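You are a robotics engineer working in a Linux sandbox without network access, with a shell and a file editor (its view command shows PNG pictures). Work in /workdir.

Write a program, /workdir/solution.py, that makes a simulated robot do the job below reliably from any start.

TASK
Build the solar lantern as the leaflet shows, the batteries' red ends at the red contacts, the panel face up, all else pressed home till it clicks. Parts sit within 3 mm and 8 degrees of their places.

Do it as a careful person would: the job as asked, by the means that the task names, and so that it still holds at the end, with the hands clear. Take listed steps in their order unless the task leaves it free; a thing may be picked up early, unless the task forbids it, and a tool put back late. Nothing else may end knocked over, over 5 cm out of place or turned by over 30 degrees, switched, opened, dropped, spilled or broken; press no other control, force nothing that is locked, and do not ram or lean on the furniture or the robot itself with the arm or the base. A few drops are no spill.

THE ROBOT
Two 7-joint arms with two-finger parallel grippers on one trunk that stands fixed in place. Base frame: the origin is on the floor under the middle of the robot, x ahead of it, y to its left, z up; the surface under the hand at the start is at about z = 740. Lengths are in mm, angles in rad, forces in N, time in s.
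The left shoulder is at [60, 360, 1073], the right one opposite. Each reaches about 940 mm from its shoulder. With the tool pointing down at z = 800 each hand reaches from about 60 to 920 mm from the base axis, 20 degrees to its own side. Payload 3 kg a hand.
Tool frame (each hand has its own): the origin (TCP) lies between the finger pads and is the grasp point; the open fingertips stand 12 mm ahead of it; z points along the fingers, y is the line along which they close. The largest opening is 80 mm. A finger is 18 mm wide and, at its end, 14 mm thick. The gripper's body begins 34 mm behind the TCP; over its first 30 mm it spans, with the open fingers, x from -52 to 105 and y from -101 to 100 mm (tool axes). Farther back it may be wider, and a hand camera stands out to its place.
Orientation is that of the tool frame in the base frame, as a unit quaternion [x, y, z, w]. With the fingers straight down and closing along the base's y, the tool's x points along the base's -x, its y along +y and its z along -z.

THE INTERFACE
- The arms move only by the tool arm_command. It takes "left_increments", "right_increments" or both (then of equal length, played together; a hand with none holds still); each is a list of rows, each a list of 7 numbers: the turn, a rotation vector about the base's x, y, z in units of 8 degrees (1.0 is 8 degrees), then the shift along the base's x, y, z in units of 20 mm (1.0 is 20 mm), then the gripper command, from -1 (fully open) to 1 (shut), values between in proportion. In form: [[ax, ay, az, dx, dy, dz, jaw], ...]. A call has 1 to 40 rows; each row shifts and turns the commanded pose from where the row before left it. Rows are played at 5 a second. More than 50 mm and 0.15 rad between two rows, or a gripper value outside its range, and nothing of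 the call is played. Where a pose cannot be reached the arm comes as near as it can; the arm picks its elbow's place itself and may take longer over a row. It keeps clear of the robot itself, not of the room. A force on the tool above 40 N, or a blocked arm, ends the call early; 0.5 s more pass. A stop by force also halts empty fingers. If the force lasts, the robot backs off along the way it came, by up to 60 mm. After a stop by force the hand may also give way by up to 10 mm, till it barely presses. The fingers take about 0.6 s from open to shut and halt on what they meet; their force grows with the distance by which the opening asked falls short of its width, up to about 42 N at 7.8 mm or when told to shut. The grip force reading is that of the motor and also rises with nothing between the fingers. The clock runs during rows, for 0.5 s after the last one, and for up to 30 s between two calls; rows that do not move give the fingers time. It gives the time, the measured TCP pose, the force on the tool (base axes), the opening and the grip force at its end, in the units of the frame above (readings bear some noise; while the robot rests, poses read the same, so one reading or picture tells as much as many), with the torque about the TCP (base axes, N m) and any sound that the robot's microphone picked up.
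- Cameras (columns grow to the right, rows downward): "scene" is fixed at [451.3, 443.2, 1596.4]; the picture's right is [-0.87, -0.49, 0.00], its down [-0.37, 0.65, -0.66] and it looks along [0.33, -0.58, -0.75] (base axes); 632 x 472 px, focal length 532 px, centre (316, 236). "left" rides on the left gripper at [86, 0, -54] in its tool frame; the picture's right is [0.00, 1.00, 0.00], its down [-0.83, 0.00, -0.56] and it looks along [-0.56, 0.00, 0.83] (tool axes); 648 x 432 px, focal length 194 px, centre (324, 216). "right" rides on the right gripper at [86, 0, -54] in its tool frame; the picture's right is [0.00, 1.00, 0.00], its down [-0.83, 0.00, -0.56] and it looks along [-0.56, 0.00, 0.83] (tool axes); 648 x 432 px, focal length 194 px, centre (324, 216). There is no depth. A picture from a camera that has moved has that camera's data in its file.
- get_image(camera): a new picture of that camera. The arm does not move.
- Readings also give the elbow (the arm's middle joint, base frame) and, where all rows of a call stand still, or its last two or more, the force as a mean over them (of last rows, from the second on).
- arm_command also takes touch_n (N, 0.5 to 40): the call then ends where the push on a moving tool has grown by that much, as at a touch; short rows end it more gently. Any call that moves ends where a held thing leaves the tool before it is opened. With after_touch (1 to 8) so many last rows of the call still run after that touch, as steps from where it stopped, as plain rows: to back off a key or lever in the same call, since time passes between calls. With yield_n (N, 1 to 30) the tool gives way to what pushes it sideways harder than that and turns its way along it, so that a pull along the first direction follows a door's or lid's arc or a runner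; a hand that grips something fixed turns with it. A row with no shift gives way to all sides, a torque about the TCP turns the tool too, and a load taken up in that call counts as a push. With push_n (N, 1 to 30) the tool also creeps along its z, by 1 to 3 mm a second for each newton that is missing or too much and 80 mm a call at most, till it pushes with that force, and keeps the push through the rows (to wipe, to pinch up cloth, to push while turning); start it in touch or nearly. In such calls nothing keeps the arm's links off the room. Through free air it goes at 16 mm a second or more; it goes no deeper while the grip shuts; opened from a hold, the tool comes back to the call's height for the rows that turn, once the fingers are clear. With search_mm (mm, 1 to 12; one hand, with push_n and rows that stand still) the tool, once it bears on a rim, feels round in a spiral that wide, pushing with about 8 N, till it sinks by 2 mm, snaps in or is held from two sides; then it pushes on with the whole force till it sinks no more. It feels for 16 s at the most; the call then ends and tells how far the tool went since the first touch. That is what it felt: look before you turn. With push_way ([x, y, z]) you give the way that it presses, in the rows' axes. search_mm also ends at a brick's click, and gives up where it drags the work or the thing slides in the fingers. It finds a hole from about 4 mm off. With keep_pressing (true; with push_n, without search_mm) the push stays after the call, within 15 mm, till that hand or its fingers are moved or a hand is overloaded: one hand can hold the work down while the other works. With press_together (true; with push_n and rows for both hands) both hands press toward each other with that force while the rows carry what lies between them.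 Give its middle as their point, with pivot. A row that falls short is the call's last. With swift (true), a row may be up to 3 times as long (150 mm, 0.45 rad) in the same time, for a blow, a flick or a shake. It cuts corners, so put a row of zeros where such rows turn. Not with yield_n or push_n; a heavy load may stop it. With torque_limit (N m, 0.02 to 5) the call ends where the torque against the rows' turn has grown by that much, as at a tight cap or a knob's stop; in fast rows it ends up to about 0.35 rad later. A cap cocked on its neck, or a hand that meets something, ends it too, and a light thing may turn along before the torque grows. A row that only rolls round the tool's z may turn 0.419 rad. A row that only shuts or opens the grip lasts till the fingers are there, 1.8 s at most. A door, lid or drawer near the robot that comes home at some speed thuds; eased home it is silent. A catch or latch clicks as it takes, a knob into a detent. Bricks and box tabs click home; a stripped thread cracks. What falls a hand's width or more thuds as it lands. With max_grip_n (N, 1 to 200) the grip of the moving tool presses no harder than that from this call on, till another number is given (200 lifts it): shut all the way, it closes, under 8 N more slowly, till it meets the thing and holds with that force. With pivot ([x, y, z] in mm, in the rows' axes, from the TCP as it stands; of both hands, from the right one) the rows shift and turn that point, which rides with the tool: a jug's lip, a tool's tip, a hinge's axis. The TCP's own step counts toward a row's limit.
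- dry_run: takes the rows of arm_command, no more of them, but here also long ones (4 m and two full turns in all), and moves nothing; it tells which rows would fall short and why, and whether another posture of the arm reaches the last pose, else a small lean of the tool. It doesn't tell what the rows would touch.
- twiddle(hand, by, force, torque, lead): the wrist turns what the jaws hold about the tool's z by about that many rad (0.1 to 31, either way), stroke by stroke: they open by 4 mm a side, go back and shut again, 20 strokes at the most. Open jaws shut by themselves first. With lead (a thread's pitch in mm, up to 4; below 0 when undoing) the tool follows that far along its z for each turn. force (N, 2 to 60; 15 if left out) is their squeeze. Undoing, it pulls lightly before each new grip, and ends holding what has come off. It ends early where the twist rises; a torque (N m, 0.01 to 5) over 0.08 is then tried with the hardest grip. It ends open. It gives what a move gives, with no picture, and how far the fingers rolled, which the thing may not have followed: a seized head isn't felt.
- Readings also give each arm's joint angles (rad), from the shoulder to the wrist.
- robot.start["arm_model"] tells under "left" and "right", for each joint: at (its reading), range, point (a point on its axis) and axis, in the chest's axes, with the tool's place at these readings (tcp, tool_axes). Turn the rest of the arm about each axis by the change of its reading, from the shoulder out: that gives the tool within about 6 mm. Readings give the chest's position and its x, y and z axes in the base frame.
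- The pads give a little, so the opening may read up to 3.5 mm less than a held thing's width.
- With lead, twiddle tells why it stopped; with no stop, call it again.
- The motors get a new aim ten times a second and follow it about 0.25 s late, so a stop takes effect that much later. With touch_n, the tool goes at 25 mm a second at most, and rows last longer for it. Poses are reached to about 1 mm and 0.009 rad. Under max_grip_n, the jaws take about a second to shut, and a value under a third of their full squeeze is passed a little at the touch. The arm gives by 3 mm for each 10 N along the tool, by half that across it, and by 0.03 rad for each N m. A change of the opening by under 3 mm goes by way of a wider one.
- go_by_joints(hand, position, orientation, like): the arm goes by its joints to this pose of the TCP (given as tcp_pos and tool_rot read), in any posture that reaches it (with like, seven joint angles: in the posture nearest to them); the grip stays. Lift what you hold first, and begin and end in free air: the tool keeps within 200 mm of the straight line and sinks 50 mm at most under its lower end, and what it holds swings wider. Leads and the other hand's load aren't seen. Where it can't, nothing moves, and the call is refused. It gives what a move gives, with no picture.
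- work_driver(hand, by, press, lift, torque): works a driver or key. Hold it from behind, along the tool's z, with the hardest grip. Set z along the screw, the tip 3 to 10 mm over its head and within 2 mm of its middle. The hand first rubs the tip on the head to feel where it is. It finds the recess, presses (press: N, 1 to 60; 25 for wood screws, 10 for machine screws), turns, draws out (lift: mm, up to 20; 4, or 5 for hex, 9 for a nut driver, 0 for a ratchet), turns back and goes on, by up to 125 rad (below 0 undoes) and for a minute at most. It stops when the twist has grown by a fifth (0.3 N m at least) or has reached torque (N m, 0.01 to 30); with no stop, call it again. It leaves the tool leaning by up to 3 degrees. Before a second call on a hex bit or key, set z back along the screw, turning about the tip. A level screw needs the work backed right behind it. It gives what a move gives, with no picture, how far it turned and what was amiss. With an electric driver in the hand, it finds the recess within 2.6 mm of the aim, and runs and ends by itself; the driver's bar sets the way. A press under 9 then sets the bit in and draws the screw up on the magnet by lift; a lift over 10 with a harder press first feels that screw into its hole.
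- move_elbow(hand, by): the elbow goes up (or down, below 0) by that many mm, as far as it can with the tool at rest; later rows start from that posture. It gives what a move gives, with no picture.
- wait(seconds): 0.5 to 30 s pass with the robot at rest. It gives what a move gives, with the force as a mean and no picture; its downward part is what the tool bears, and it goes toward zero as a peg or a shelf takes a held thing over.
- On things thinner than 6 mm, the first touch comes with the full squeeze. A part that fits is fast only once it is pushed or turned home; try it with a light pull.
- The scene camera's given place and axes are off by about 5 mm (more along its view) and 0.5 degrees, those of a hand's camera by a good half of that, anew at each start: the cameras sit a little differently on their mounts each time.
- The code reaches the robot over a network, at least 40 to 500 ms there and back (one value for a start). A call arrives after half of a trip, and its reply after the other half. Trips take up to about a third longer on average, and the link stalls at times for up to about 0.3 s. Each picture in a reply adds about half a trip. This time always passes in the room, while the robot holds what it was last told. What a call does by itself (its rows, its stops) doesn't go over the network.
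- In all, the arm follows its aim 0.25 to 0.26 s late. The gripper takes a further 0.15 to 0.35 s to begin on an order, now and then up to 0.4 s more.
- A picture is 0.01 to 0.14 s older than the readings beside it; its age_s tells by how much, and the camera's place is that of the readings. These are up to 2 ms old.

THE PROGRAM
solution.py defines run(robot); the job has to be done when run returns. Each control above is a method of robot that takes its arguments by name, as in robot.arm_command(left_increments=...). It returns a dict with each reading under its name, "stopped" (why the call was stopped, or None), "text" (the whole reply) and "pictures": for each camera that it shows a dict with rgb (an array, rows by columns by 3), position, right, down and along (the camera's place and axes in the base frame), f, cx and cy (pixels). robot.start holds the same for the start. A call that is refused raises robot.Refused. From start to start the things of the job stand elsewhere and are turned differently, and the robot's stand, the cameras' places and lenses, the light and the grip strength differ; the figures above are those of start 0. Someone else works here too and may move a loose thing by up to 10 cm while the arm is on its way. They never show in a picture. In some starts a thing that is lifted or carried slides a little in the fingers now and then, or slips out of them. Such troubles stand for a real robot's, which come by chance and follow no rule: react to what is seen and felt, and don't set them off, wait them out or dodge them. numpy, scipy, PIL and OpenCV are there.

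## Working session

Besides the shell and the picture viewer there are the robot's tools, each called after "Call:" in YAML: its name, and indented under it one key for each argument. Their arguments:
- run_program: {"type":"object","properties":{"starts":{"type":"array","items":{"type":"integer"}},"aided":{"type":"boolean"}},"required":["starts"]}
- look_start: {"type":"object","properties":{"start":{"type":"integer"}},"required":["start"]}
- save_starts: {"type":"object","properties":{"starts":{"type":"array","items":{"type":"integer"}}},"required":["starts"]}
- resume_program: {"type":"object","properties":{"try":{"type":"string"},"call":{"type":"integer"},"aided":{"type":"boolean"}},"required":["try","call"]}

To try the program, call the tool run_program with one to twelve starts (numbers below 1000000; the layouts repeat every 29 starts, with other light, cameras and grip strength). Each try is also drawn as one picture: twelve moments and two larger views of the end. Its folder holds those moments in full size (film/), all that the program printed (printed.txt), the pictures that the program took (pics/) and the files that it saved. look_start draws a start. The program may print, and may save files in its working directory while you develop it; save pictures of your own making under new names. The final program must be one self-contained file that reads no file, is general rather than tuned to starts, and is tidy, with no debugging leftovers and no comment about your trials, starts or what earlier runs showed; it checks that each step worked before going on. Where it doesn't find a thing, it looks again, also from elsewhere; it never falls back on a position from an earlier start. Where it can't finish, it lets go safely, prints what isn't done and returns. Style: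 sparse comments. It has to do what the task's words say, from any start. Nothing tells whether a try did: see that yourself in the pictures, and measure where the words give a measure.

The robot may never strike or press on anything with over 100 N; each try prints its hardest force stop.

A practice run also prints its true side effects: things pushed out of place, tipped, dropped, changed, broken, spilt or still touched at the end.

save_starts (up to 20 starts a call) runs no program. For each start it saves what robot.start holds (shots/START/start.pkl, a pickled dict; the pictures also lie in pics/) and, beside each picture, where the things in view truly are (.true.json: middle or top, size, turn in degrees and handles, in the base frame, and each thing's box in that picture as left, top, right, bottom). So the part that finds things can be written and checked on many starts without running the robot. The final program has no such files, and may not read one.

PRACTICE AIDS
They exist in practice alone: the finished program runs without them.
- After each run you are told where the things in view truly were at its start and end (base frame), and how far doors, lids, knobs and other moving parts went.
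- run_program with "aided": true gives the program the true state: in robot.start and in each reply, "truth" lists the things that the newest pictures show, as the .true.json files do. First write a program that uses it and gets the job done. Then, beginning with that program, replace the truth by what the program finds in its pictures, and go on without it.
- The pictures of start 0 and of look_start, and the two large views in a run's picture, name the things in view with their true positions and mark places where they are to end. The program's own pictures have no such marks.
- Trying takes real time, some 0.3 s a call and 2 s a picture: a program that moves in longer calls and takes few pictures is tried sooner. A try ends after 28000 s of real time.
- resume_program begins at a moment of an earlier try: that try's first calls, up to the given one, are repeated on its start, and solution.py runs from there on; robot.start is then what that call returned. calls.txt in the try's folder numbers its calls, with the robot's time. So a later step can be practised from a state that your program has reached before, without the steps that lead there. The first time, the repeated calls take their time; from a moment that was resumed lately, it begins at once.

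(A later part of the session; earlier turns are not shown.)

```bash
cd /workdir && cat src/d_arm.py src/e_plan.py
```

```text
# ---------------------------------------------------------------- the arms

SHOULDER = {'left': np.array([60.0, 360, 1073]), 'right': np.array([60.0, -360, 1073])}
MID_TWIST = {'left': -45, 'right': 45}
PARK = {'left': (430, 420, 1010), 'right': (430, -480, 1010)}
ELBOW_UP = [0, -0.45, 0, 2.7, 0, 0.9, 0]


def tool(p, yaw=0, lean=0):
    return pose(p, yaw * UP) @ pose(turn=(0, -lean, 0)) @ DOWN


def tilt(T):
    return np.degrees(np.arccos(np.clip(-T[..., 2, 2], -1, 1)))


def heading(T):
    return np.degrees(np.arctan2(-T[..., 1, 0] - T[..., 0, 1], T[..., 1, 1] - T[..., 0, 0]))


def twist(hand, T):
    """The way from the shoulder to the tool, and the wrist's turn from the middle of its range."""
    out = T[..., :3, 3] - SHOULDER[hand]
    middle = np.degrees(np.arctan2(out[..., 1], out[..., 0])) + MID_TWIST[hand]
    return middle, wrap(heading(T) - middle)


def stretch(hand, T):
    """The distance from the shoulder to the wrist."""
    z = T[..., :3, 2]
    v = T[..., :3, 3] - 207 * z - SHOULDER[hand]
    along = (v * z).sum(-1)
    return np.hypot(along, np.linalg.norm(v - along[..., None] * z, axis=-1) - 88)


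def strain(hand, T):
    """A cost of holding the tool so; inf where the arm cannot."""
    lean, reach, turn = tilt(T), stretch(hand, T), np.abs(twist(hand, T)[1])
    outward = (T[..., :2, 2] * unit((T[..., :3, 3] - SHOULDER[hand])[..., :2])).sum(-1) > 0.25
    cost = (lean / 20) ** 2 + lean / 30 + 3 * ramp(reach, 665, 712) ** 2 + 2 * ramp(turn, 100, 150) ** 2
    cost = cost + 3 * ramp(-reach, -380, -300) ** 2
    return np.where((lean < np.where(outward, 92, 56)) & (reach > 300) & (reach < 712) & (turn < 150), cost, np.inf)


def forearm(T, elbow):
    """Roughly the room that an arm takes between its wrist and its elbow."""
    wrist = apply(T, (0, 0, -207))
    return join(box(PALE, 55, 55, 55).moved(pose(wrist + k * (elbow - wrist))) for k in (0, 0.2, 0.4, 0.6))


def between(hand, A, B, step, ease=False):
    """Poses from A to B along a line, with the wrist going the way round that it can."""
    a, b = sum(twist(hand, A)), sum(twist(hand, B))
    if abs(wrap(b - a)) < 20:
        b = a + wrap(b - a)
    start = spin(-a) @ A
    swing = turn_between(start, spin(-b) @ B)
    size = max(distance(A, B) / step, (abs(b - a) + np.linalg.norm(swing)) / 7.4)
    s = np.linspace(0, 1, int(np.ceil(size * (1.55 if ease else 1) + 1e-6)) + 1)[1:]
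    poses = []
    for k in (s * s * (3 - 2 * s) if ease else s):
        poses.append(spin(a + k * (b - a)) @ pose(turn=k * swing) @ start)
        poses[-1][:3, 3] = A[:3, 3] + k * (B[:3, 3] - A[:3, 3])
    return poses


class Link:
    """The robot, its newest readings, and how often a joint was heard to snap shut or pop open."""

    def __init__(self, robot):
        self.robot, self.state, self.snaps, self.pops = robot, dict(robot.start), 0, 0

    def call(self, control, **arguments):
        try:
            reply = getattr(self.robot, control)(**arguments)
        except self.robot.Refused as refusal:
            raise Trouble(f'{control} was refused: {refusal}') from refusal
        heard = str(reply.get('heard'))
        self.snaps += heard.count('snap') + heard.count('click')
        self.pops += heard.count('pop')
        if control != 'dry_run':
            self.state.update(reply)
        return reply


class Arm:
    def __init__(self, link, hand):
        self.link, self.hand, self.state = link, hand, link.state
        self.camera, self.aim, self.doubt = Camera(), self.T, 1.0
        self.opening = min(80.0, self.width)
        self.held = self.grasp = self.bite = None

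    @property
    def T(self):
        T = pose(self.state[self.hand + '_tcp_pos'])
        T[:3, :3] = Rotation.from_quat(self.state[self.hand + '_tool_rot']).as_matrix()
        return T

    @property
    def width(self):
        return self.state[self.hand + '_grip_width']

    def solids(self):
        return gripper(self.width).moved(self.T)

    def rows(self, poses):
        steps = [np.r_[turn_between(A, B) / 8, (B - A)[:3, 3] / 20, 1 - self.opening / 40]
                 for A, B in zip([self.aim] + poses, poses)]
        return {self.hand + '_increments': np.array(steps).tolist()}

    def play(self, poses, **options):
        """Goes through the poses; returns why it stopped early, if it did."""
        for i in range(0, len(poses), 40):
            reply = self.link.call('arm_command', **self.rows(poses[i:i + 40]), **options)
            self.aim = poses[i:i + 40][-1]
            if reply['stopped'] or 'push_n' in options:
                self.aim, self.doubt = self.T, 3.0
            if self.held:
                self.held.put(self.T @ inv(self.grasp))
            if reply['stopped']:
                return reply['stopped']
        return None

    def route(self, goals, step, ease=True):
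        return [T for A, B in zip([self.aim] + goals, goals) for T in between(self.hand, A, B, step, ease)]

    def reaches(self, goals):
        poses = self.route(goals, 90, ease=False)
        poses = poses[::-int(np.ceil(len(poses) / 40))][::-1]
        return 'fall short' not in self.link.call('dry_run', **self.rows(poses))['text']

    def move(self, *goals, step=42):
        """Moves through free air and comes to rest."""
        stopped = self.play(self.route(list(goals), step))
        self.check_grip()
        if stopped:
            raise Trouble(f'the {self.hand} arm was stopped: {stopped}')
        if distance(self.T, self.aim) > 2.5:
            self.play([self.aim] * 2)
            self.doubt += 3.0 * (distance(self.T, self.aim) > 2.5)
        # The arm comes to rest a little beside its aim, at random; the aim is known from the mean.
        gain = self.doubt / (self.doubt + 0.3)
        self.aim, self.doubt = shifted(self.aim, gain * (self.T - self.aim)[:3, 3]), self.doubt * (1 - gain) + 0.01
        if distance(self.T, goals[-1]) > 25:
            raise Trouble(f'the {self.hand} arm fell short')

    def folded(self, limit=1.2):
        """Whether the elbow or the forearm has swung far round."""
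        return np.abs(self.state[self.hand + '_joint angles'])[[2, 4]].max() > limit

    def unfold(self, T):
        """Goes by the joints to a pose in free air, with the elbow up."""
        self.link.call('go_by_joints', hand=self.hand, position=T[:3, 3].tolist(),
                       orientation=Rotation.from_matrix(T[:3, :3]).as_quat().tolist(), like=ELBOW_UP)
        self.aim, self.doubt = self.T, 3.0

    def feel(self, length, force, step, way=-UP):
        """Goes along the way by length, or till it touches; returns whether it did."""
        return bool(self.play(self.route([shifted(self.aim, length * way)], step, ease=False), touch_n=force))

    def coax(self, most, way=-UP):
        """Touches ever harder till a joint snaps: a steady push would pop the joints below it."""
        snaps = self.link.snaps
        for force in (2, 2, 2.5, 2.5, 3, 3, 3, 3.5, 3.5, 4, 4, 4.5, 5, 6, 7, 8):
            if force > most or self.link.snaps > snaps or not self.feel(8, force, 0.5, way):
                break

    def push(self, force, rows):
        self.play([self.aim] * rows, push_n=force, yield_n=2, push_way=[0, 0, -1])

    def jaws(self, opening, **options):
        self.opening = opening
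        return self.play([self.aim], **options)

    def lost(self):
        return self.width < max(2, self.bite - 5)

    def check_grip(self):
        if self.held and self.lost():
            raise Trouble(f'the {self.held.kind.name} slipped out')


# ---------------------------------------------------------------- planning

HOVER = 70


def grips(kind):
    """Tool poses in a part's own frame from all round, with a cost and the part's width for each."""
    turns = range(0, 360, 15 if kind.round_grip else 180 if kind is BATTERY else 90)
    swings = np.array([tool((0, 0, 0), 0, lean) for lean in range(-180, 180, 5)])
    bites = [(pose((x, 0, height), yaw * UP) @ swings @ pose((0, 0, -depth)), 0.4 * i + 13 * (x != 0 or width != kind.width), width)
             for i, (height, depth, x, width) in enumerate(kind.bites) for yaw in turns if width == kind.width or yaw % 90 == 0]
    poses, costs, widths = zip(*bites)
    return np.concatenate(poses), np.repeat(costs, len(swings)), np.repeat(widths, len(swings))


def burden(hand, T):
    """The strain of a tool pose and of one well over it; inf where the hand would meet the table."""
    low = (T[..., 2, :3] @ PALM[:4].corners().T).min(-1) + T[..., 2, 3]
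    return np.where(low > TABLE + 8, strain(hand, T) + strain(hand, raised(T, HOVER)) / 4, np.inf)


def alike(kind, T):
    """All poses in which a part looks as it does in T."""
    return [T @ spin(yaw) for yaw in range(0, 360, kind.period or 15)]


def backed(T, length):
    """The tool drawn back upwards, along the faces of its pads."""
    return shifted(T, length * unit(UP - T[2, 1] * T[:3, 1]))


def crowding(T, opening, others, own):
    """A cost of going down to a tool pose; inf where the hand would touch something."""
    hand = gripper(opening)
    fingers, palm = (join(part.moved(backed(T, dz)) for dz in (0, 15, 35, HOVER)) for part in (hand[:4], hand[4:]))
    tips = min(fingers.gap(others + own, 8), fingers.lowest() - TABLE)
    rest = min(palm.gap(others, 25), palm.gap(own, 25) + 3, palm.lowest() - TABLE - 3)
    if tips < 0.6 or rest < 5:
        return np.inf
    return 1 / tips + 15 / rest


def taking(T, width, part, others):
    """The cost of taking a part at a tool pose, and the opening for it."""
    if not part.carrier and gripper(width)[:4].moved(T).gap(others, 1) < 0.3:
        return np.inf, 0
    return min((crowding(T, opening, others, part.solids()) + extra, opening)
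               for opening, extra in ((min(80, width + part.kind.wide), 0), (width + 6, 2)))


class Plan:
    def __init__(self, cost, arm, part, grasp, width, opening, goal):
        self.cost, self.arm, self.part, self.grasp, self.goal = cost, arm, part, grasp, goal
        self.width, self.opening, self.seat, self.origin = width, opening, None, part.T


def hover(goal, others):
    """How high over its goal a part is clear of all that stands round it."""
    near = others[np.linalg.norm(others.T[:, :2, 3] - goal[:2, 3], axis=1) < 130]
    return max(50, near.highest() + 24 - goal[2, 3]) if len(near.T) else 50


def plans(arm, part, goals, others):
    """Ways for an arm to bring a part to one of the goals, the best first."""
    kind, hand, goals = part.kind, arm.hand, np.array(goals)
    grasps, costs, widths = grips(kind)
    picks = part.T @ grasps
    costs = costs + burden(hand, picks) + 8 * np.abs(picks[:, 2, 1])
    keep = np.isfinite(costs) & (np.abs(picks[:, 2, 1]) < 0.75) & (picks[:, 2, 3] > TABLE + 5)
    grasps, picks, costs, widths = grasps[keep], picks[keep], costs[keep], widths[keep]
    places = goals[None] @ grasps[:, None]
    costs = (costs[:, None] + burden(hand, places) + strain(hand, raised(places, hover(goals[0], others))) / 100
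             + np.abs(twist(hand, places)[1] - twist(hand, picks)[1][:, None]) / 300
             + (ramp(picks[:, 0, 0], 0, 1)[:, None] + ramp(places[..., 0, 0], 0, 1)) / 3)
    found, at_pick, at_place = [], {}, {}
    for i, j in zip(*np.unravel_index(np.argsort(costs, axis=None), costs.shape)):
        if np.isinf(costs[i, j]) or len(found) >= 4 and costs[i, j] + 1.4 > found[3].cost:
            break
        if i not in at_pick:
            at_pick[i] = taking(picks[i], widths[i], part, others)
        if np.isinf(at_pick[i][0]):
            continue
        spot = tuple(np.round(places[i, j], 2).ravel() + 0.0)
        if spot not in at_place:
            opening = widths[i] + (2 if kind is BATTERY else kind.narrow + 2)
            at_place[spot] = crowding(places[i, j], opening, others, part.solids(goals[j]))
        cost = costs[i, j] + at_pick[i][0] + at_place[spot]
        if np.isfinite(cost):
            found.append(Plan(cost, arm, part, grasps[i], widths[i], at_pick[i][1], goals[j]))
            found.sort(key=lambda plan: plan.cost)
    return found[:4]


def thumbings(arms, part, others):
    """Arms, openings, poses and ways for pressing on a seated part from above or aslant; the best first."""
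    rated, kind = [], part.kind
    styles = [(kind.top, range(-30, 31, 15), 0, -UP)]
    if kind.flank:
        styles.append((kind.flank, (-50, -55, -60, -65), 9, unit(np.array([-1.0, 0, -1]))))
    for ((opening, x, z), leans, edge, way), G in itertools.product(styles, alike(kind, part.T)):
        hand = gripper(opening)
        for T in (G @ tool((x, 0, z), 0, lean) @ pose((-edge, 0, -12)) for lean in leans):
            room = min(min(hand.moved(T @ pose((0, 0, -back))).gap(others, 12) for back in (2, 20, 40, HOVER)),
                       hand[4:].moved(T).gap(others + part.solids(), 12), hand.moved(T).lowest() - TABLE)
            rated += [(strain(arm.hand, T) + 8 / room + distance(arm.T, T) / 100 + np.linalg.norm(turn_between(arm.T, T)) / 200,
                       arm, opening, T, G[:3, :3] @ way) for arm in arms if room > 0.3]
    return [r[1:] for r in sorted(rated, key=lambda r: r[0]) if np.isfinite(r[0])]


def pulls(part, others):
    """Slides that take a part farther into the open and into easy reach; the best first."""
    tall = others[others.T[:, 2, 3] > TABLE + 35]

    def plight(pull):
        solids, end = part.solids(shifted(part.T, pull)), part.middle() + pull
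        far = min(stretch(hand, tool(end)) for hand in HANDS)
        return max(0, far - 660) + max(0, 620 - end[0]) - solids.gap(tall, 110) - solids.gap(others, 25)

    rated, now = [], plight(np.zeros(3))
    for yaw, length in itertools.product(range(0, 360, 15), (35, 70, 110)):
        pull = length * spin(yaw)[:3, 0]
        gaps = [part.solids(shifted(part.T, k * pull)).gap(others, 3) for k in (0, 0.1, 0.25, 0.5, 0.75, 1)]
        if min(gaps) > min(gaps[0], 2) - 2 and plight(pull) < now - 8:
            rated.append((plight(pull), len(rated), pull))
    return [pull for _, _, pull in sorted(rated)]


def rakings(arms, part, others):
    """Yields arms, poses and pulls for raking a part out with the shut fingertips, behind it or on top of it."""
    solids, hand = part.solids(), gripper(0)
    half = np.ptp(part.kind.solids.corners(), axis=0) / 2
    spots = [part.middle()] + [part.middle() + k * half[i] * part.T[:3, i] for k in (0.45, -0.45, 0.85, -0.85)
                               for i in range(3) if half[i] > 15 and abs(part.T[2, i]) < 0.5]
    floor = max(TABLE, solids.lowest()) + 1
    turns = [tool((0, 0, 0), yaw, lean) @ pose((0, 0, -12)) for yaw in range(0, 360, 15) for lean in (0, 15, -15, 30, -30, 45)]
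    turns = np.array([raised(T, -hand[:4].moved(T).lowest()) for T in turns])
    choices = itertools.product(enumerate(pulls(part, others)), enumerate(spots), (True, False))
    for (_, pull), (_, spot), behind in sorted(choices, key=lambda c: c[0][0] + 2 * c[1][0] - 8 * c[2]):
        tips = [np.r_[(spot - back * unit(pull))[:2], floor] for back in (20, 30, 42, 56, 72) * behind]
        tips = [tip for tip in tips if rod(DARK, 15, (0, 40)).moved(pose(tip)).gap(solids) > 0]
        if behind and not tips:
            continue
        poses = shifted(turns, tips[0] if behind else np.r_[spot[:2], floor])
        costs = np.array([strain(arm.hand, poses) + strain(arm.hand, shifted(poses, pull)) for arm in arms])
        for i in np.argsort(costs.min(0))[:np.isfinite(costs.min(0)).sum()]:
            T = poses[i]
            path = T, shifted(T, pull / 2), shifted(T, pull), raised(T, 30), raised(T, HOVER)
            if all(PALM.moved(G).gap(others, 7) > 6 and hand[:4].moved(G).gap(others, 2) > 1 for G in path) and (
                    PALM.moved(T).lowest() > TABLE + 6 and PALM.moved(T).gap(solids) > 3):
                yield arms[costs[:, i].argmin()], T, pull
                break


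def passage(arm, goal, others, floor=0):
    """The lowest clear way to a tool pose: up, across and down. A detour turns the wrist while the tool hangs upright."""
    body = gripper(max(arm.width, arm.opening))
    if arm.held:
        body = body + arm.held.solids(inv(arm.grasp))
    start = arm.aim
    lifts = sorted(itertools.product((0, 25, 50, 80, 120, 170), repeat=2), key=lambda pair: 1.2 * pair[0] + pair[1])
    detours = (1, 0) if max(tilt(start), tilt(goal)) > 60 else (0, 1)
    for detour, margin, (up, down) in itertools.product(detours, (22, 12, 4), lifts):
        A, B = raised(start, max(up, floor - start[2, 3])), raised(goal, max(down, floor - goal[2, 3]))
        via = [tool((600, (A + B)[1, 3] / 2, max(A[2, 3], B[2, 3])), heading(max(A, B, key=tilt)))] * detour
        poses = [T for first, last in zip([A] + via, via + [B]) for T in between(arm.hand, first, last, 14)]
        if (stretch(arm.hand, np.array(poses)) < 716).all() and all(
                body.moved(T).gap(others, margin) >= margin and body.moved(T).lowest() > TABLE + margin for T in poses):
            return [A] * int(distance(A, start) > 0) + via + [B] * int(distance(B, goal) > 0) + [goal]
    return []


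def viewpoints(hand, place, others):
    """A few poses from which a hand's camera sees a place from different sides."""
    rated, body = [], gripper(80)
    points = place + np.array([(x, y, 6) for x, y, _ in square(15, 15)])
    for yaw, away, height, lean in itertools.product(range(-180, 180, 15), (0, 60, 120, 200), (890, 925, 970), (0, 20, 40)):
        T = tool(apply(pose((*place[:2], height), yaw * UP), (-away, 0, 0)), yaw, lean)
        camera = T @ MOUNT
        view = unit(place - camera[:3, 3])
        cost = strain(hand, T) / 6 + np.linalg.norm(place - camera[:3, 3]) / 100 + 3 * ramp(view[2], -0.65, -0.3)
        if np.isfinite(cost) and view @ camera[:3, 2] > 0.85 and body.moved(T).gap(others, 45) >= 45:
            rated.append((cost + 4 * (others.cast(camera[:3, 3], points)[0] < 0.95).mean(), view, T))
    chosen = []
    while rated and len(chosen) < 4:
        chosen.append(min(rated, key=lambda r: r[0] + sum(3 * ramp(r[1] @ c[1], 0.5, 1) ** 2 for c in chosen)))
        rated = [r for r in rated if r[1] @ chosen[-1][1] < 0.97]
    return sorted((T for _, _, T in chosen), key=lambda T: twist(hand, T)[1])


def lookouts(hand, part, holder, width, drop, screens, others):
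    """Poses from which a hand's camera sees a held part from the side, now and lower by drop; the best first."""
    low, body, rated = part.middle() - drop * UP, gripper(80), []
    points = outline(part.solids(), part.middle() + 300 * holder[:3, 1], 8)[0]
    grip = gripper(width).moved(holder)
    for yaw, away, height, lean in itertools.product(range(-120, 121, 15), (160, 200, 250, 310), (865, 900, 945), (20, 40)):
        T = tool(apply(pose((*low[:2], height), yaw * UP), (-away, 0, 0)), yaw, lean)
        eye = apply(T, MOUNT[:3, 3])
        view = unit(low - eye)
        cost = (strain(hand, T) / 6 + np.linalg.norm(low - eye) / 100 + 4 * (1 - abs(view @ holder[:3, 1]))
                + ramp(view[2], -0.15, 0))
        if np.isfinite(cost) and unit(part.middle() - eye) @ T[:3, 2] > 0.45 and body.moved(T).gap(others, 20) >= 20:
            hidden = [((screens + grip.moved(down)).cast(eye, apply(down, points))[0] < 0.99).mean()
                      for down in (np.eye(4), pose(-drop * UP))]
            rated.append((cost + 3 * sum(hidden), len(rated), T))
    spread = []
    for _, _, T in sorted(rated):
        if all(distance(T, other) > 55 for other in spread):
            spread.append(T)
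    return spread
```

```bash
cd /workdir && head -c 29000 src/f_job.py
```

```text
# ---------------------------------------------------------------- the job

SURVEY = {'left': (680, 80, 950), 'right': (680, -230, 950)}
LOOKOUTS = [('right', (660, -80, 960), 0), ('left', (680, 200, 960), 20), ('right', (680, -380, 960), -20),
            ('left', (720, 60, 960), -70), ('right', (720, -220, 960), 70), ('left', (560, 40, 1020), -10)]
CRUISE = 925
SURE = 0.5


def lies(kind):
    """The ways in which a thing can lie on the table."""
    ways = [ON_SIDE] if kind is POST else [np.eye(4), ON_SIDE] if kind is SHADE else [np.eye(4)]
    return [raised(T, TABLE - kind.solids.moved(T).lowest()) for T in ways]


def new_thing(kind):
    thing = Thing(kind, raised(np.eye(4), TABLE))
    for part, place in LOADS.get(kind, []):
        Thing(part, thing.T @ place).ride(thing)
    return thing


class Job:
    def __init__(self, robot):
        self.link = Link(robot)
        self.arms = [Arm(self.link, hand) for hand in HANDS]
        self.things, self.steps = [], list(STEPS)
        self.foot = self.plan = self.astray = None

    def others(self, *things):
        left_out = [t for thing in things if thing for t in thing.family()]
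        return join(t.kind.solids.moved(t.T) for t in self.things if t not in left_out)

    def partner(self, arm):
        return self.arms[arm is self.arms[0]]

    def look(self, arm):
        reply = self.link.call('get_image', camera=arm.hand)
        robot = arm.solids()[:-2] + self.partner(arm).solids()
        return Picture(arm.camera, reply['pictures'][arm.hand], arm.T[:3, 3], robot)

    def travel(self, arm, goal, floor=0):
        way = passage(arm, goal, self.others(arm.held) + self.partner(arm).solids().grown(10), floor)
        if not way:
            raise Trouble(f'no clear way for the {arm.hand} arm')
        arm.move(*way)

    def park(self, arm):
        goal = tool(PARK[arm.hand])
        if distance(arm.T, goal) > 30:
            way = passage(arm, goal, self.others(arm.held) + self.partner(arm).solids().grown(10), CRUISE)
            arm.play(arm.route(way if way and arm.reaches(way) else [raised(arm.aim, max(0, 1030 - arm.aim[2, 3]))], 42))
        if distance(arm.T, goal) > 30 or arm.folded(0.6):
            arm.unfold(goal)

    # ---- finding things

    def survey(self):
        """Calibrates each hand's camera on the things in view, then finds them all."""
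        pictures, found = [], {}
        kinds = (ROOF, FOOT, FRAME, REST, SHADE, LAMP, HOLDER)
        for arm in self.arms:
            self.park(self.partner(arm))
            arm.opening, views = 80, []
            for yaw in (-70, -35, 0, 35, 70):
                arm.move(tool(SURVEY[arm.hand], yaw + MID_TWIST[arm.hand] / 4))
                views.append(self.look(arm))
            views = [views[i] for i in (2, 1, 3, 0, 4)]
            self.things = [find_leaflet(views[:1], NOTHING)[1]]
            for kind in kinds:
                thing = new_thing(kind)
                if hunt(thing, [thing.T], views[:1], self.others()) > 0.6:
                    self.things += thing.family()
            marks = [t for t in self.things[1:] if not t.carrier and np.linalg.norm(t.T[:3, 3] - views[0].eye) < 420]
            if len(marks) < 2:
                raise Trouble(f'too little in view of the {arm.hand} camera')
            for n in range(2, 6):
                fit(marks, views[:n], self.others(*marks), camera=arm.camera)
            pictures += views
            found.update((t.kind, t) for t in marks)
        self.things = [find_leaflet(pictures[::2], NOTHING)[1]] + [t for thing in found.values() for t in thing.family()]
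        for kind in kinds:
            if kind not in found:
                thing = new_thing(kind)
                self.things += thing.family()
                self.search(thing, pictures[::2])
        self.foot = next(t for t in self.things if t.kind is FOOT)
        # The nearest post comes last: its seat is the easiest to fill with a post that has fallen.
        posts = sorted((step for step in STEPS if step[0] is POST), key=lambda step: -(self.foot.T @ step[1])[0, 3])
        self.steps = [posts.pop(0) if step[0] is POST else step for step in STEPS]

    def look_round(self):
        """Yields pictures of the table from many places."""
        for hand, place, yaw in LOOKOUTS:
            arm = self.arms[HANDS.index(hand)]
            if not self.partner(arm).held:
                self.park(self.partner(arm))
                self.travel(arm, tool(place, yaw), CRUISE)
                yield self.look(arm)

    def look_at(self, place):
        """Pictures of a place from several sides."""
        arm, pictures = self.arms[int(place[1] < -50)], []
        self.park(self.partner(arm))
        if arm.folded():
            self.park(arm)
        arm.opening = 80
        for T in viewpoints(arm.hand, place, self.others()):
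            way = passage(arm, T, self.others().grown(15))
            if way and arm.reaches(way):
                arm.move(*way)
                pictures.append(self.look(arm))
        return pictures

    def search(self, thing, pictures):
        """Finds a thing that stands on the table, if need be from other places."""
        before, lie = thing.T, lies(thing.kind)[:1]
        for pic in itertools.chain(pictures[-1:], self.look_round()):
            pictures = [other for other in pictures[-5:] if other is not pic] + [pic]
            if hunt(thing, lie, pictures, self.others(thing)) > SURE:
                return
            thing.put(before)
        raise Trouble(f'cannot find the {thing.kind.name}')

    def retrieve(self, part, guesses):
        """Finds a part that has gone astray, however it lies."""
        part.ride(None)
        others, centre, best = self.others(part), np.r_[part.middle()[:2], TABLE + 20], (SURE, None, None)
        part.put(shifted(part.T, centre - part.middle()))
        for wide in (False, True):
            pictures = list(self.look_round()) if wide else self.look_at(centre)
            for place in strays(part.kind, pictures, others) if pictures else []:
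                close = pictures if not wide and np.linalg.norm(place - centre) < 45 else self.look_at(place)
                if len(close) < 2:
                    continue
                place = min(strays(part.kind, close, others) or [place], key=lambda p: np.linalg.norm(p - place))
                found = [(tumbled(part, place, guesses, close, others), part.T, close)]
                if hunt(part, lies(part.kind), close, others, reach=40):
                    found.append((sureness(part, close, others) + 0.06, part.T, close))
                best = max([best] + found, key=lambda f: f[0])
                if best[0] > 0.65:
                    break
            if best[0] > 0.65 - 0.15 * wide and best[2]:
                part.put(best[1])
                if part.kind is PANEL:
                    read_lines(part, best[2])
                if part.kind is POST:
                    read_point(part, guesses, best[2])
                return
        raise Trouble(f'cannot find the {part.kind.name}')

    def follow(self, thing, pic, least):
        """Looks for a thing that has been moved a little way; returns whether it was found."""
        before = thing.T
        found = hunt(thing, [before], [pic], self.others(thing), reach=140) > least
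        if found and thing.kind.period % 360 or found and any(t.kind is LAMP for t in thing.load):
            turns = [thing.T @ spin(yaw) for yaw in range(0, 360, thing.kind.period % 360 or 90)]
            thing.put(min(turns, key=lambda T: np.linalg.norm(turn_between(T, before))))
        if found and thing.kind is POST:
            read_point(thing, [shifted(before, thing.middle() - apply(before, 59 * UP))], [pic])
        if not found:
            thing.put(before)
        return found

    def locate(self, thing, pic):
        """Measures a thing that should be in the picture."""
        before = thing.T
        if thing.carrier:
            self.locate(thing.carrier, pic)
            score, share = likeness(thing.solids(), thing.kind.key, [pic], self.others(thing))
            if score[0] > SURE or share < 0.2:
                return
        elif settle(thing, [pic], self.others(thing)) > SURE:
            return
        else:
            thing.put(before)
            if self.follow(thing, pic, SURE):
                return
        if thing.kind.bites:
            self.retrieve(thing, [before])
        else:
            self.search(thing, [pic])

    def review(self, pic, wanted=None):
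        """Checks that things are still where they were; returns how far the most moved one went."""
        before = [t.T for t in self.things]
        for thing in self.things:
            if thing.carrier or thing.kind is LEAFLET or wanted in thing.family() or any(thing is a.held for a in self.arms):
                continue
            score, share = likeness(thing.solids(), thing.kind.key, [pic], self.others(thing))
            if share > 0.6 and score[0] < 0.5 and np.linalg.norm(thing.T[:3, 3] - pic.eye) < 450:
                self.follow(thing, pic, max(SURE, score[0] + 0.2))
        if wanted:
            self.locate(wanted, pic)
        return max(distance(t.T, T) for t, T in zip(self.things, before))

    # ---- choosing

    def loose(self):
        return [t for t in self.things if t.kind.bites and t.carrier is not self.foot]

    def ways(self, part, goals, without=None):
        others = self.others(part, without)
        return sorted((plan for arm in self.arms for plan in plans(arm, part, goals, others)), key=lambda plan: plan.cost)

    def free_spots(self, part, near, yaw):
        """Poses on the table with room all round."""
        others, rated = self.others(part), []
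        lie = spin(yaw) @ lies(part.kind)[0]
        middle = part.solids(lie).T[:, :3, 3].mean(0) * (1, 1, 0)
        for x, y in itertools.product(range(585, 800, 30), range(-420, 330, 30)):
            T = shifted(lie, (x, y, 0) - middle)
            room = part.solids(T).gap(others, 90)
            if room > 22:
                rated.append((np.hypot(x - near[0], y - near[1]) - 3 * room, x, y, T))
        return [r[-1] for r in sorted(rated, key=lambda r: r[:3])]

    def relays(self, part, goals):
        """Ways to set a part down where it can be taken afresh, with the cost of both legs."""
        found, T = [], part.T
        for turn in (0, 45, -45):
            for spot in self.free_spots(part, (620, goals[0][1, 3]), heading(goals[0] @ DOWN) + turn)[:16:2]:
                first = self.ways(part, alike(part.kind, spot))[:1]
                part.T = spot
                second = self.ways(part, goals)[:1] if first else []
                part.T = T
                if second:
                    first[0].cost += second[0].cost + 3
                    found += first
        return found

    def clearings(self, part, goals):
        """Ways to move a loose neighbour that is in the hand's way."""
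        found = []
        for other in self.loose():
            if other.carrier or other is part or min(distance(other.T, part.T), distance(other.T, goals[0])) > 200:
                continue
            then = self.ways(part, goals, other)[:1] or self.ways(part, [raised(part.T, 60)], other)[:1]
            if not then or self.ways(part, [raised(part.T, 60)]) and not self.ways(part, goals, other):
                continue
            spots = [T for T in self.free_spots(other, other.T[:2, 3], heading(other.T @ DOWN))
                     if min(distance(T, part.T), distance(T, goals[0])) > 170]
            for first in self.ways(other, [G for T in spots[:6] for G in alike(other.kind, T)])[:1] if spots else []:
                first.cost += then[0].cost + 5
                found.append(first)
        return found

    def rescues(self, part):
        """Ways to bring a part that is of no use as it lies into the open, as upright as a hand can turn it."""
        spots, rolls = self.free_spots(part, (650, part.T[1, 3]), 0), range(0, 360, 15 if part.kind is POST else 90)
        for lean, drop in ((0, 0), (25, 0), (45, 0), (45, 25), (65, 0), (65, 25), (80, 45), (90, 0)):
            if not spots or lean and (part.kind in (POST, BATTERY) or lean > tilt(part.T @ DOWN) - 30):
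                break
            place = part.solids(spots[0]).T[:, :3, 3].mean(0)
            goals = [spin(yaw) @ pose(turn=(0, lean, 0)) @ lies(part.kind)[0] @ spin(roll)
                     for yaw in range(0, 360, 30) for roll in rolls]
            goals = [shifted(T, place - part.solids(T).T[:, :3, 3].mean(0)) for T in goals]
            found = self.ways(part, [raised(T, TABLE + drop - part.solids(T).lowest()) for T in goals])
            if found:
                return found
        return []

    def reachable(self, options):
        """The cheapest of the plans that the robot itself says it can reach."""
        for plan in sorted(options, key=lambda plan: plan.cost)[:12]:
            arm, pick, place = plan.arm, plan.origin @ plan.grasp, plan.goal @ plan.grasp
            way = [backed(pick, HOVER), pick, raised(place, HOVER), place]
            self.park(self.partner(arm))
            if arm.folded() or not arm.reaches(way):
                self.park(arm)
                if not arm.reaches(way):
                    continue
            return plan
        return None

    def choose(self, parts, seat):
        """The next move towards filling a seat with one of the parts, if there is one."""
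        goals = alike(parts[0].kind, self.foot.T @ seat)
        options = [plan for part in parts for plan in self.ways(part, goals)]
        for plan in options:
            plan.seat = inv(self.foot.T) @ plan.goal
        plan = self.reachable([plan for plan in options if plan.cost < 12 or plan.part.kind is POST])
        if not plan:
            plan = self.reachable(options + [plan for part in parts
                                             for plan in self.relays(part, goals) + self.clearings(part, goals)])
        return plan or self.reachable([plan for part in parts if not part.carrier for plan in self.rescues(part)])

    # ---- handling

    def rake(self, part):
        """Draws a part that no hand can take into the open, and finds it there; returns whether it could."""
        for arm, T, pull in itertools.islice(rakings(self.arms, part, self.others(part)), 8):
            height = part.solids().highest() - TABLE + 10
            self.park(self.partner(arm))
            arm.opening = 0
            route = passage(arm, raised(T, max(height, HOVER)), self.others() + self.partner(arm).solids())
            if route and arm.reaches(route + [T, shifted(T, pull)]):
                arm.move(*route, raised(T, height))
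                arm.feel(height + 5, 2, 1.2)
                arm.play(arm.route([shifted(arm.aim, pull)], 2.5, ease=False), push_n=2.5, push_way=[0, 0, -1])
                arm.move(raised(arm.aim, HOVER), step=12)
                self.retrieve(part, [shifted(part.T, pull), part.T])
                return True
        return False

    def approach(self, kind, seat):
        """Brings a hand over the part to be moved next, and sees that it is still there."""
        for _ in range(10):
            parts = [t for t in self.loose() if t.kind is kind]
            way_in = join(kind.solids.moved(raised(self.foot.T @ seat, dz)) for dz in (0, 15, 30))
            parts = [t for t in parts if t.solids().gap(way_in) < 3] or parts
            plan = self.choose(parts, seat)
            if not plan:
                if any(self.rake(t) for t in parts if not t.carrier):
                    continue
                for pic in self.look_round():
                    self.review(pic)
                raise Trouble(f'no way to bring the {kind.name} to its place')
            arm, part = plan.arm, plan.part
            arm.opening = plan.opening
            pick = part.T @ plan.grasp
            over = backed(pick, max(HOVER, CRUISE - 25 - pick[2, 3]))
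            self.travel(arm, over, CRUISE - 25)
            if self.review(self.look(arm), part) > 6 or distance(arm.T, over) > 10:
                continue
            arm.move(backed(part.T @ plan.grasp, 38), step=25)
            before = part.T
            self.locate(part, self.look(arm))
            if distance(before, part.T) < 6 and distance(arm.T, part.T @ plan.grasp) < 50:
                return plan
        raise Trouble(f'the {kind.name} does not stay put')

    def take(self, plan):
        arm, part = plan.arm, plan.part
        pick, plan.origin, self.astray = part.T @ plan.grasp, part.T, part
        arm.move(backed(pick, 30), step=10)
        if arm.feel(27, 4, 4, (pick - backed(pick, 1))[:3, 3]):
            raise Trouble(f'the fingers met something over the {part.kind.name}')
        arm.move(pick, step=1.5)
        for _ in range(3):
            if abs(arm.T[2, 3] - pick[2, 3]) < 0.7:
                break
            arm.move(backed(pick, 1.5), pick, step=1.5)
        arm.jaws(0)
        if abs(arm.width - plan.width + 1) > 3:
            raise Trouble(f'the grip on the {part.kind.name} is {arm.width} mm wide')
        part.ride(None)
        arm.bite = plan.width
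        arm.held, arm.grasp, self.astray = part, plan.grasp @ pose((inv(pick) @ arm.T)[:3, 3] * (1, 0, 1)), None
        arm.move(raised(arm.aim, 30), step=10)

    def target(self, plan):
        return plan.goal if plan.seat is None else self.foot.T @ plan.seat

    def carry(self, plan):
        """Takes the held part to well over its goal, and sees that nothing there has moved."""
        arm, part = plan.arm, plan.part
        for _ in range(4):
            goal = self.target(plan)
            self.travel(arm, raised(goal, hover(goal, self.others(part))) @ arm.grasp)
            pic = self.look(arm)
            in_view = likeness(self.foot.solids(), GREEN, [pic], self.others(self.foot))[1] > 0.3
            if self.review(pic, self.foot if in_view and plan.seat is not None else None) < 8:
                return
        raise Trouble('things do not stay put')

    def watch(self, plan):
        """Brings the other hand to where its camera sees the held part from the side; returns the arms that see it."""
        arm, part, helper = plan.arm, plan.part, self.partner(plan.arm)
        drop = part.T[2, 3] - self.target(plan)[2, 3] - part.kind.entry
        hands = join(arm.solids().moved(pose(-dz * UP)).grown(15) for dz in (0, drop / 2, drop + 15))
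        others = self.others() + hands + forearm(arm.T, np.array(arm.state[arm.hand + '_elbow']))
        helper.opening = 80
        for T in lookouts(helper.hand, part, arm.T, arm.width, drop, self.others(part), others)[:12]:
            way = passage(helper, T, others)
            if way and helper.reaches(way):
                helper.move(*way)
                return [arm, helper]
        return [arm]

    def view_lantern(self, arms):
        """Pictures of the lantern, each camera tied to it so that its errors drop out."""
        foot, before = self.foot, self.foot.T
        pictures = [self.look(arm) for arm in arms]
        if settle(foot, pictures, self.others(foot)) < SURE:
            foot.put(before)
            self.follow(foot, pictures[-1], SURE)
            raise Trouble('the lantern is not where it was')
        for pic in pictures:
            T = foot.T
            fit([foot], [pic], self.others(foot), (1, 1, 0.5, 0.01, 0.01, 0.3), radii=(2, 1.5))
            pic.given = T @ inv(foot.T) @ pic.given
            foot.put(T)
        return pictures

    def measure(self, plan, arms):
        """Sees how the part sits in the fingers."""
        arm, part = plan.arm, plan.part
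        pictures = [self.look(a) for a in arms] if plan.seat is None else self.view_lantern(arms)
        arm.check_grip()
        if in_fingers(part, arm.T, plan.width, pictures, self.others(part)) > SURE:
            arm.grasp = inv(part.T) @ arm.T
        part.put(arm.T @ inv(arm.grasp))

    def lower(self, arm, seat):
        """Lowers the held part till it can drop into its seat; returns whether it got there.

        Pressed in while gripped, it would wrench the joints below it.
        """
        part, kind = arm.held, arm.held.kind
        for force in (2, 2, 2.5, 2.5):
            bottom = arm.solids().lowest() + 2 if kind is PANEL else part.T[2, 3]
            left = bottom - seat[2, 3] - (6 if kind is ROOF else 2.6)
            if left < 0.8 or not arm.feel(left, force, 0.7) or part.T[2, 3] - seat[2, 3] < kind.entry - 2.5:
                return True
        return False

    def press(self, arm, seat):
        """Presses the held part home; returns whether it went in."""
        part, kind, snaps = arm.held, arm.held.kind, self.link.snaps
        arm.feel(kind.entry + 10, 3, 1.4)
        arm.push(kind.press, 8)
        if kind is POST and self.link.snaps == snaps and part.T[2, 3] - seat[2, 3] > kind.entry - 3:
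            arm.play([arm.aim] * 8, push_n=kind.press, search_mm=4, push_way=[0, 0, -1])
        if self.link.snaps == snaps and part.T[2, 3] - seat[2, 3] < kind.entry - 3:
            arm.push(kind.press + 8, 10)
        arm.push(1, 7)
        return self.link.snaps > snaps or part.T[2, 3] - seat[2, 3] < kind.entry / 2

    def insert(self, plan, arms):
        """Brings the held part into its seat."""
        arm, part, kind, silent = plan.arm, plan.part, plan.part.kind, 0
        for nudge in ((0, 0), (0, 0), (1.2, 0), (-1.2, 0), (0, 1.2), (0, -1.2)):
            arm.move(raised(self.target(plan), kind.entry + 9) @ arm.grasp, step=18)
            self.measure(plan, arms)
            seat, snaps = self.target(plan), self.link.snaps
            arm.move(seat @ pose((*nudge, kind.entry + 4)) @ arm.grasp, step=3)
            entered = self.lower(arm, seat) if kind.gentle or kind is PANEL else self.press(arm, seat)
            part.clicked = self.link.snaps > snaps
            if part.clicked:
                return
            arm.check_grip()
            silent += entered
            if entered and (kind is not POST or plan.origin[2, 2] > 0.9):
                return
            arm.move(raised(arm.aim, 10 + 10 * entered), step=5)
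            if silent == 2:
                plan.origin, arm.grasp = plan.origin @ OTHER_END, OTHER_END @ arm.grasp
                self.put_back(plan)
                raise Trouble('the post is upside down')
        raise Trouble(f'the {kind.name} does not go in')

    def let_go(self, arm):
        part, arm.held = arm.held, None
        arm.jaws(min(80, arm.bite + part.kind.narrow))
        arm.move(raised(arm.aim, HOVER), step=16)

    def confirm(self, plan, arms):
        """Whether the part that was let go is seen in its seat."""
        part = plan.part
        pictures = self.view_lantern(arms)
        part.put(self.target(plan))
        fit([part], pictures, self.others(part), (2, 2, 2, 3, 3, 3), radii=(5, 3, 2, 1.5), leeway=1)
        sure = max(sureness(part, [pic], self.others(part)) for pic in pictures)
        return sure > SURE and part.misfit(self.target(plan)) < 5

    def book(self, part, step, T):
        """Counts a part as in its seat."""
        self.steps, self.astray = [other for other in self.steps if other is not step], None
        part.put(T)
        part.ride(self.foot)

    def deliver(self, plan):
        """Takes the held part to its goal."""
        arm, part = plan.arm, plan.part
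        self.carry(plan)
        arms = self.watch(plan)
        self.measure(plan, arms)
        if plan.seat is None:
            arm.move(raised(plan.goal, 8) @ arm.grasp, step=12)
            arm.feel(14, 2.5, 1.2)
            part.put(plan.goal)
            self.let_go(arm)
            if part.kind is not POST and tilt(plan.goal @ DOWN) > 5:
                self.retrieve(part, [])
            return
        self.insert(plan, arms)
        self.astray = part
        self.let_go(arm)
        if not part.clicked and not self.confirm(plan, arms):
            raise Trouble(f'the {part.kind.name} is not seen in its seat')
        self.book(part, self.steps[0], self.target(plan))
        self.park(self.partner(arm))

    def put_back(self, plan):
        """Returns the held part to where it was taken from."""
        arm, part = plan.arm, plan.part
        self.travel(arm, raised(plan.origin, hover(plan.origin, self.others(part))) @ arm.grasp)
        arm.move(raised(plan.origin, 30) @ arm.grasp, step=12)
        arm.feel(36, 2.5, 1.4)
        self.astray = part
        self.let_go(arm)

    def recover(self, plan):
        """Gets the hands clear after a mishap, and finds a part that has gone astray."""
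        arm, part = plan.arm, plan.part
        if arm.held and arm.lost():
            arm.held, self.astray = None, part
        if not arm.held:
            arm.jaws(min(80, max(arm.width, plan.width + part.kind.narrow)))
        arm.move(raised(arm.aim, max(20, CRUISE - arm.aim[2, 3])), step=16)
        self.park(self.partner(arm))
        if not arm.held:
            self.park(arm)
        if not self.astray:
            return
        steps = list(itertools.takewhile(lambda step: step[0] is part.kind, self.steps))
        self.retrieve(part, [plan.origin] + [self.foot.T @ seat for _, seat in steps])
        self.astray = None
        for step, yaw in itertools.product(steps, (0, 90) if part.kind is PANEL else (0,)):
            for T in alike(part.kind, self.foot.T @ step[1] @ spin(yaw)):
                if part.misfit(raised(T, np.clip(part.T[2, 3] - T[2, 3], 0, part.kind.entry - 4))) < 3.5:
                    return self.book(part, step, T)

    # ---- pressing home

    def unlatched(self):
        """How many of the seated parts have not clicked, or have popped loose again."""
        return sum(t.kind.press > 0 for t in self.foot.load) - self.link.snaps + self.link.pops

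    def thumb(self, part, force):
        """Presses on a seated part with the fingertips, if a hand can get at it."""
        for arm, opening, T, way in thumbings(self.arms, part, self.others(part))[:6]:
            near = shifted(T, -8 * way)
            far = near @ pose((0, 0, -45))
            self.park(self.partner(arm))
            arm.opening = opening
            route = passage(arm, far, self.others() + self.partner(arm).solids())
            if route and arm.reaches(route + [near, T]):
                arm.move(*route)
                arm.move(near, step=12)
                snaps = self.link.snaps
                if arm.feel(16, 2, 0.6, way) and self.link.snaps == snaps:
                    arm.coax(force, way)
                if not part.clicked and self.link.snaps == snaps:
                    arm.push(part.kind.press + 8, 10)
                    arm.push(1, 7)
                part.clicked |= self.link.snaps > snaps
                arm.move(shifted(arm.aim, -8 * way), far, step=8)
                return

    def fasten(self):
        """Presses on the seated parts till every joint has been heard to close; the lamp's pops most readily."""
        parts = [t for t in self.foot.load[::-1] if t.kind.press]
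        lamp = [t for t in parts if t.kind is LAMP]
        order = ([t for t in parts if not t.clicked] + lamp + [t for t in parts if t.kind.gentle] + lamp
                 + [t for t in parts if t.kind is POST])
        for force, part in itertools.product((3.5, 5, 7), order):
            if self.unlatched() > 0:
                self.thumb(part, force if part.clicked else 8)
        if self.unlatched() > 0:
            print(f'Not done: a click is missing after the {self.foot.load[-1].kind.name}')
        self.link.snaps += self.unlatched()

    # ---- the whole

    def fill(self):
        """Fills the next seat of the lantern, whatever goes wrong on the way."""
        count, trouble, failures = len(self.steps), None, 0
        for _ in range(12):
            try:
                if trouble and self.plan:
                    self.recover(self.plan)
                trouble = None
                if len(self.steps) < count:
                    return self.fasten()
                if self.plan and self.plan.arm.held and failures >= 2:
                    self.put_back(self.plan)
                    self.recover(self.plan)
                if not (self.plan and self.plan.arm.held):
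                    self.plan, failures = self.approach(*self.steps[0]), 0
                    self.take(self.plan)
                self.deliver(self.plan)
            except Trouble as mishap:
                print(f'{mishap}; trying again')
                trouble, failures = mishap, failures + 1
                if failures > 4:
                    break
        raise Trouble(trouble or 'too many tries')

    def withdraw(self):
        """Sets down what is still held and takes the hands clear."""
        for arm in sorted(self.arms, key=lambda arm: arm.held is not None):
            for move in (self.put_back, None, None) if arm.held else (None, None):
                try:
                    if move:
                        move(self.pla
```

```bash
cd /workdir && tail -c +29001 src/f_job.py
```

```text
n)
                    elif arm.held:
                        arm.feel(arm.solids().lowest() - TABLE, 2.5, 4)
                        self.let_go(arm)
                    else:
                        self.park(arm)
                except Trouble as trouble:
                    print(trouble)


def run(robot):
    job = Job(robot)
    try:
        job.survey()
        while job.steps:
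            job.fill()
    except Trouble as trouble:
        print(f'Not done: {", ".join(kind.name for kind, _ in job.steps) or "pressing home"} ({trouble})')
    job.withdraw()
```

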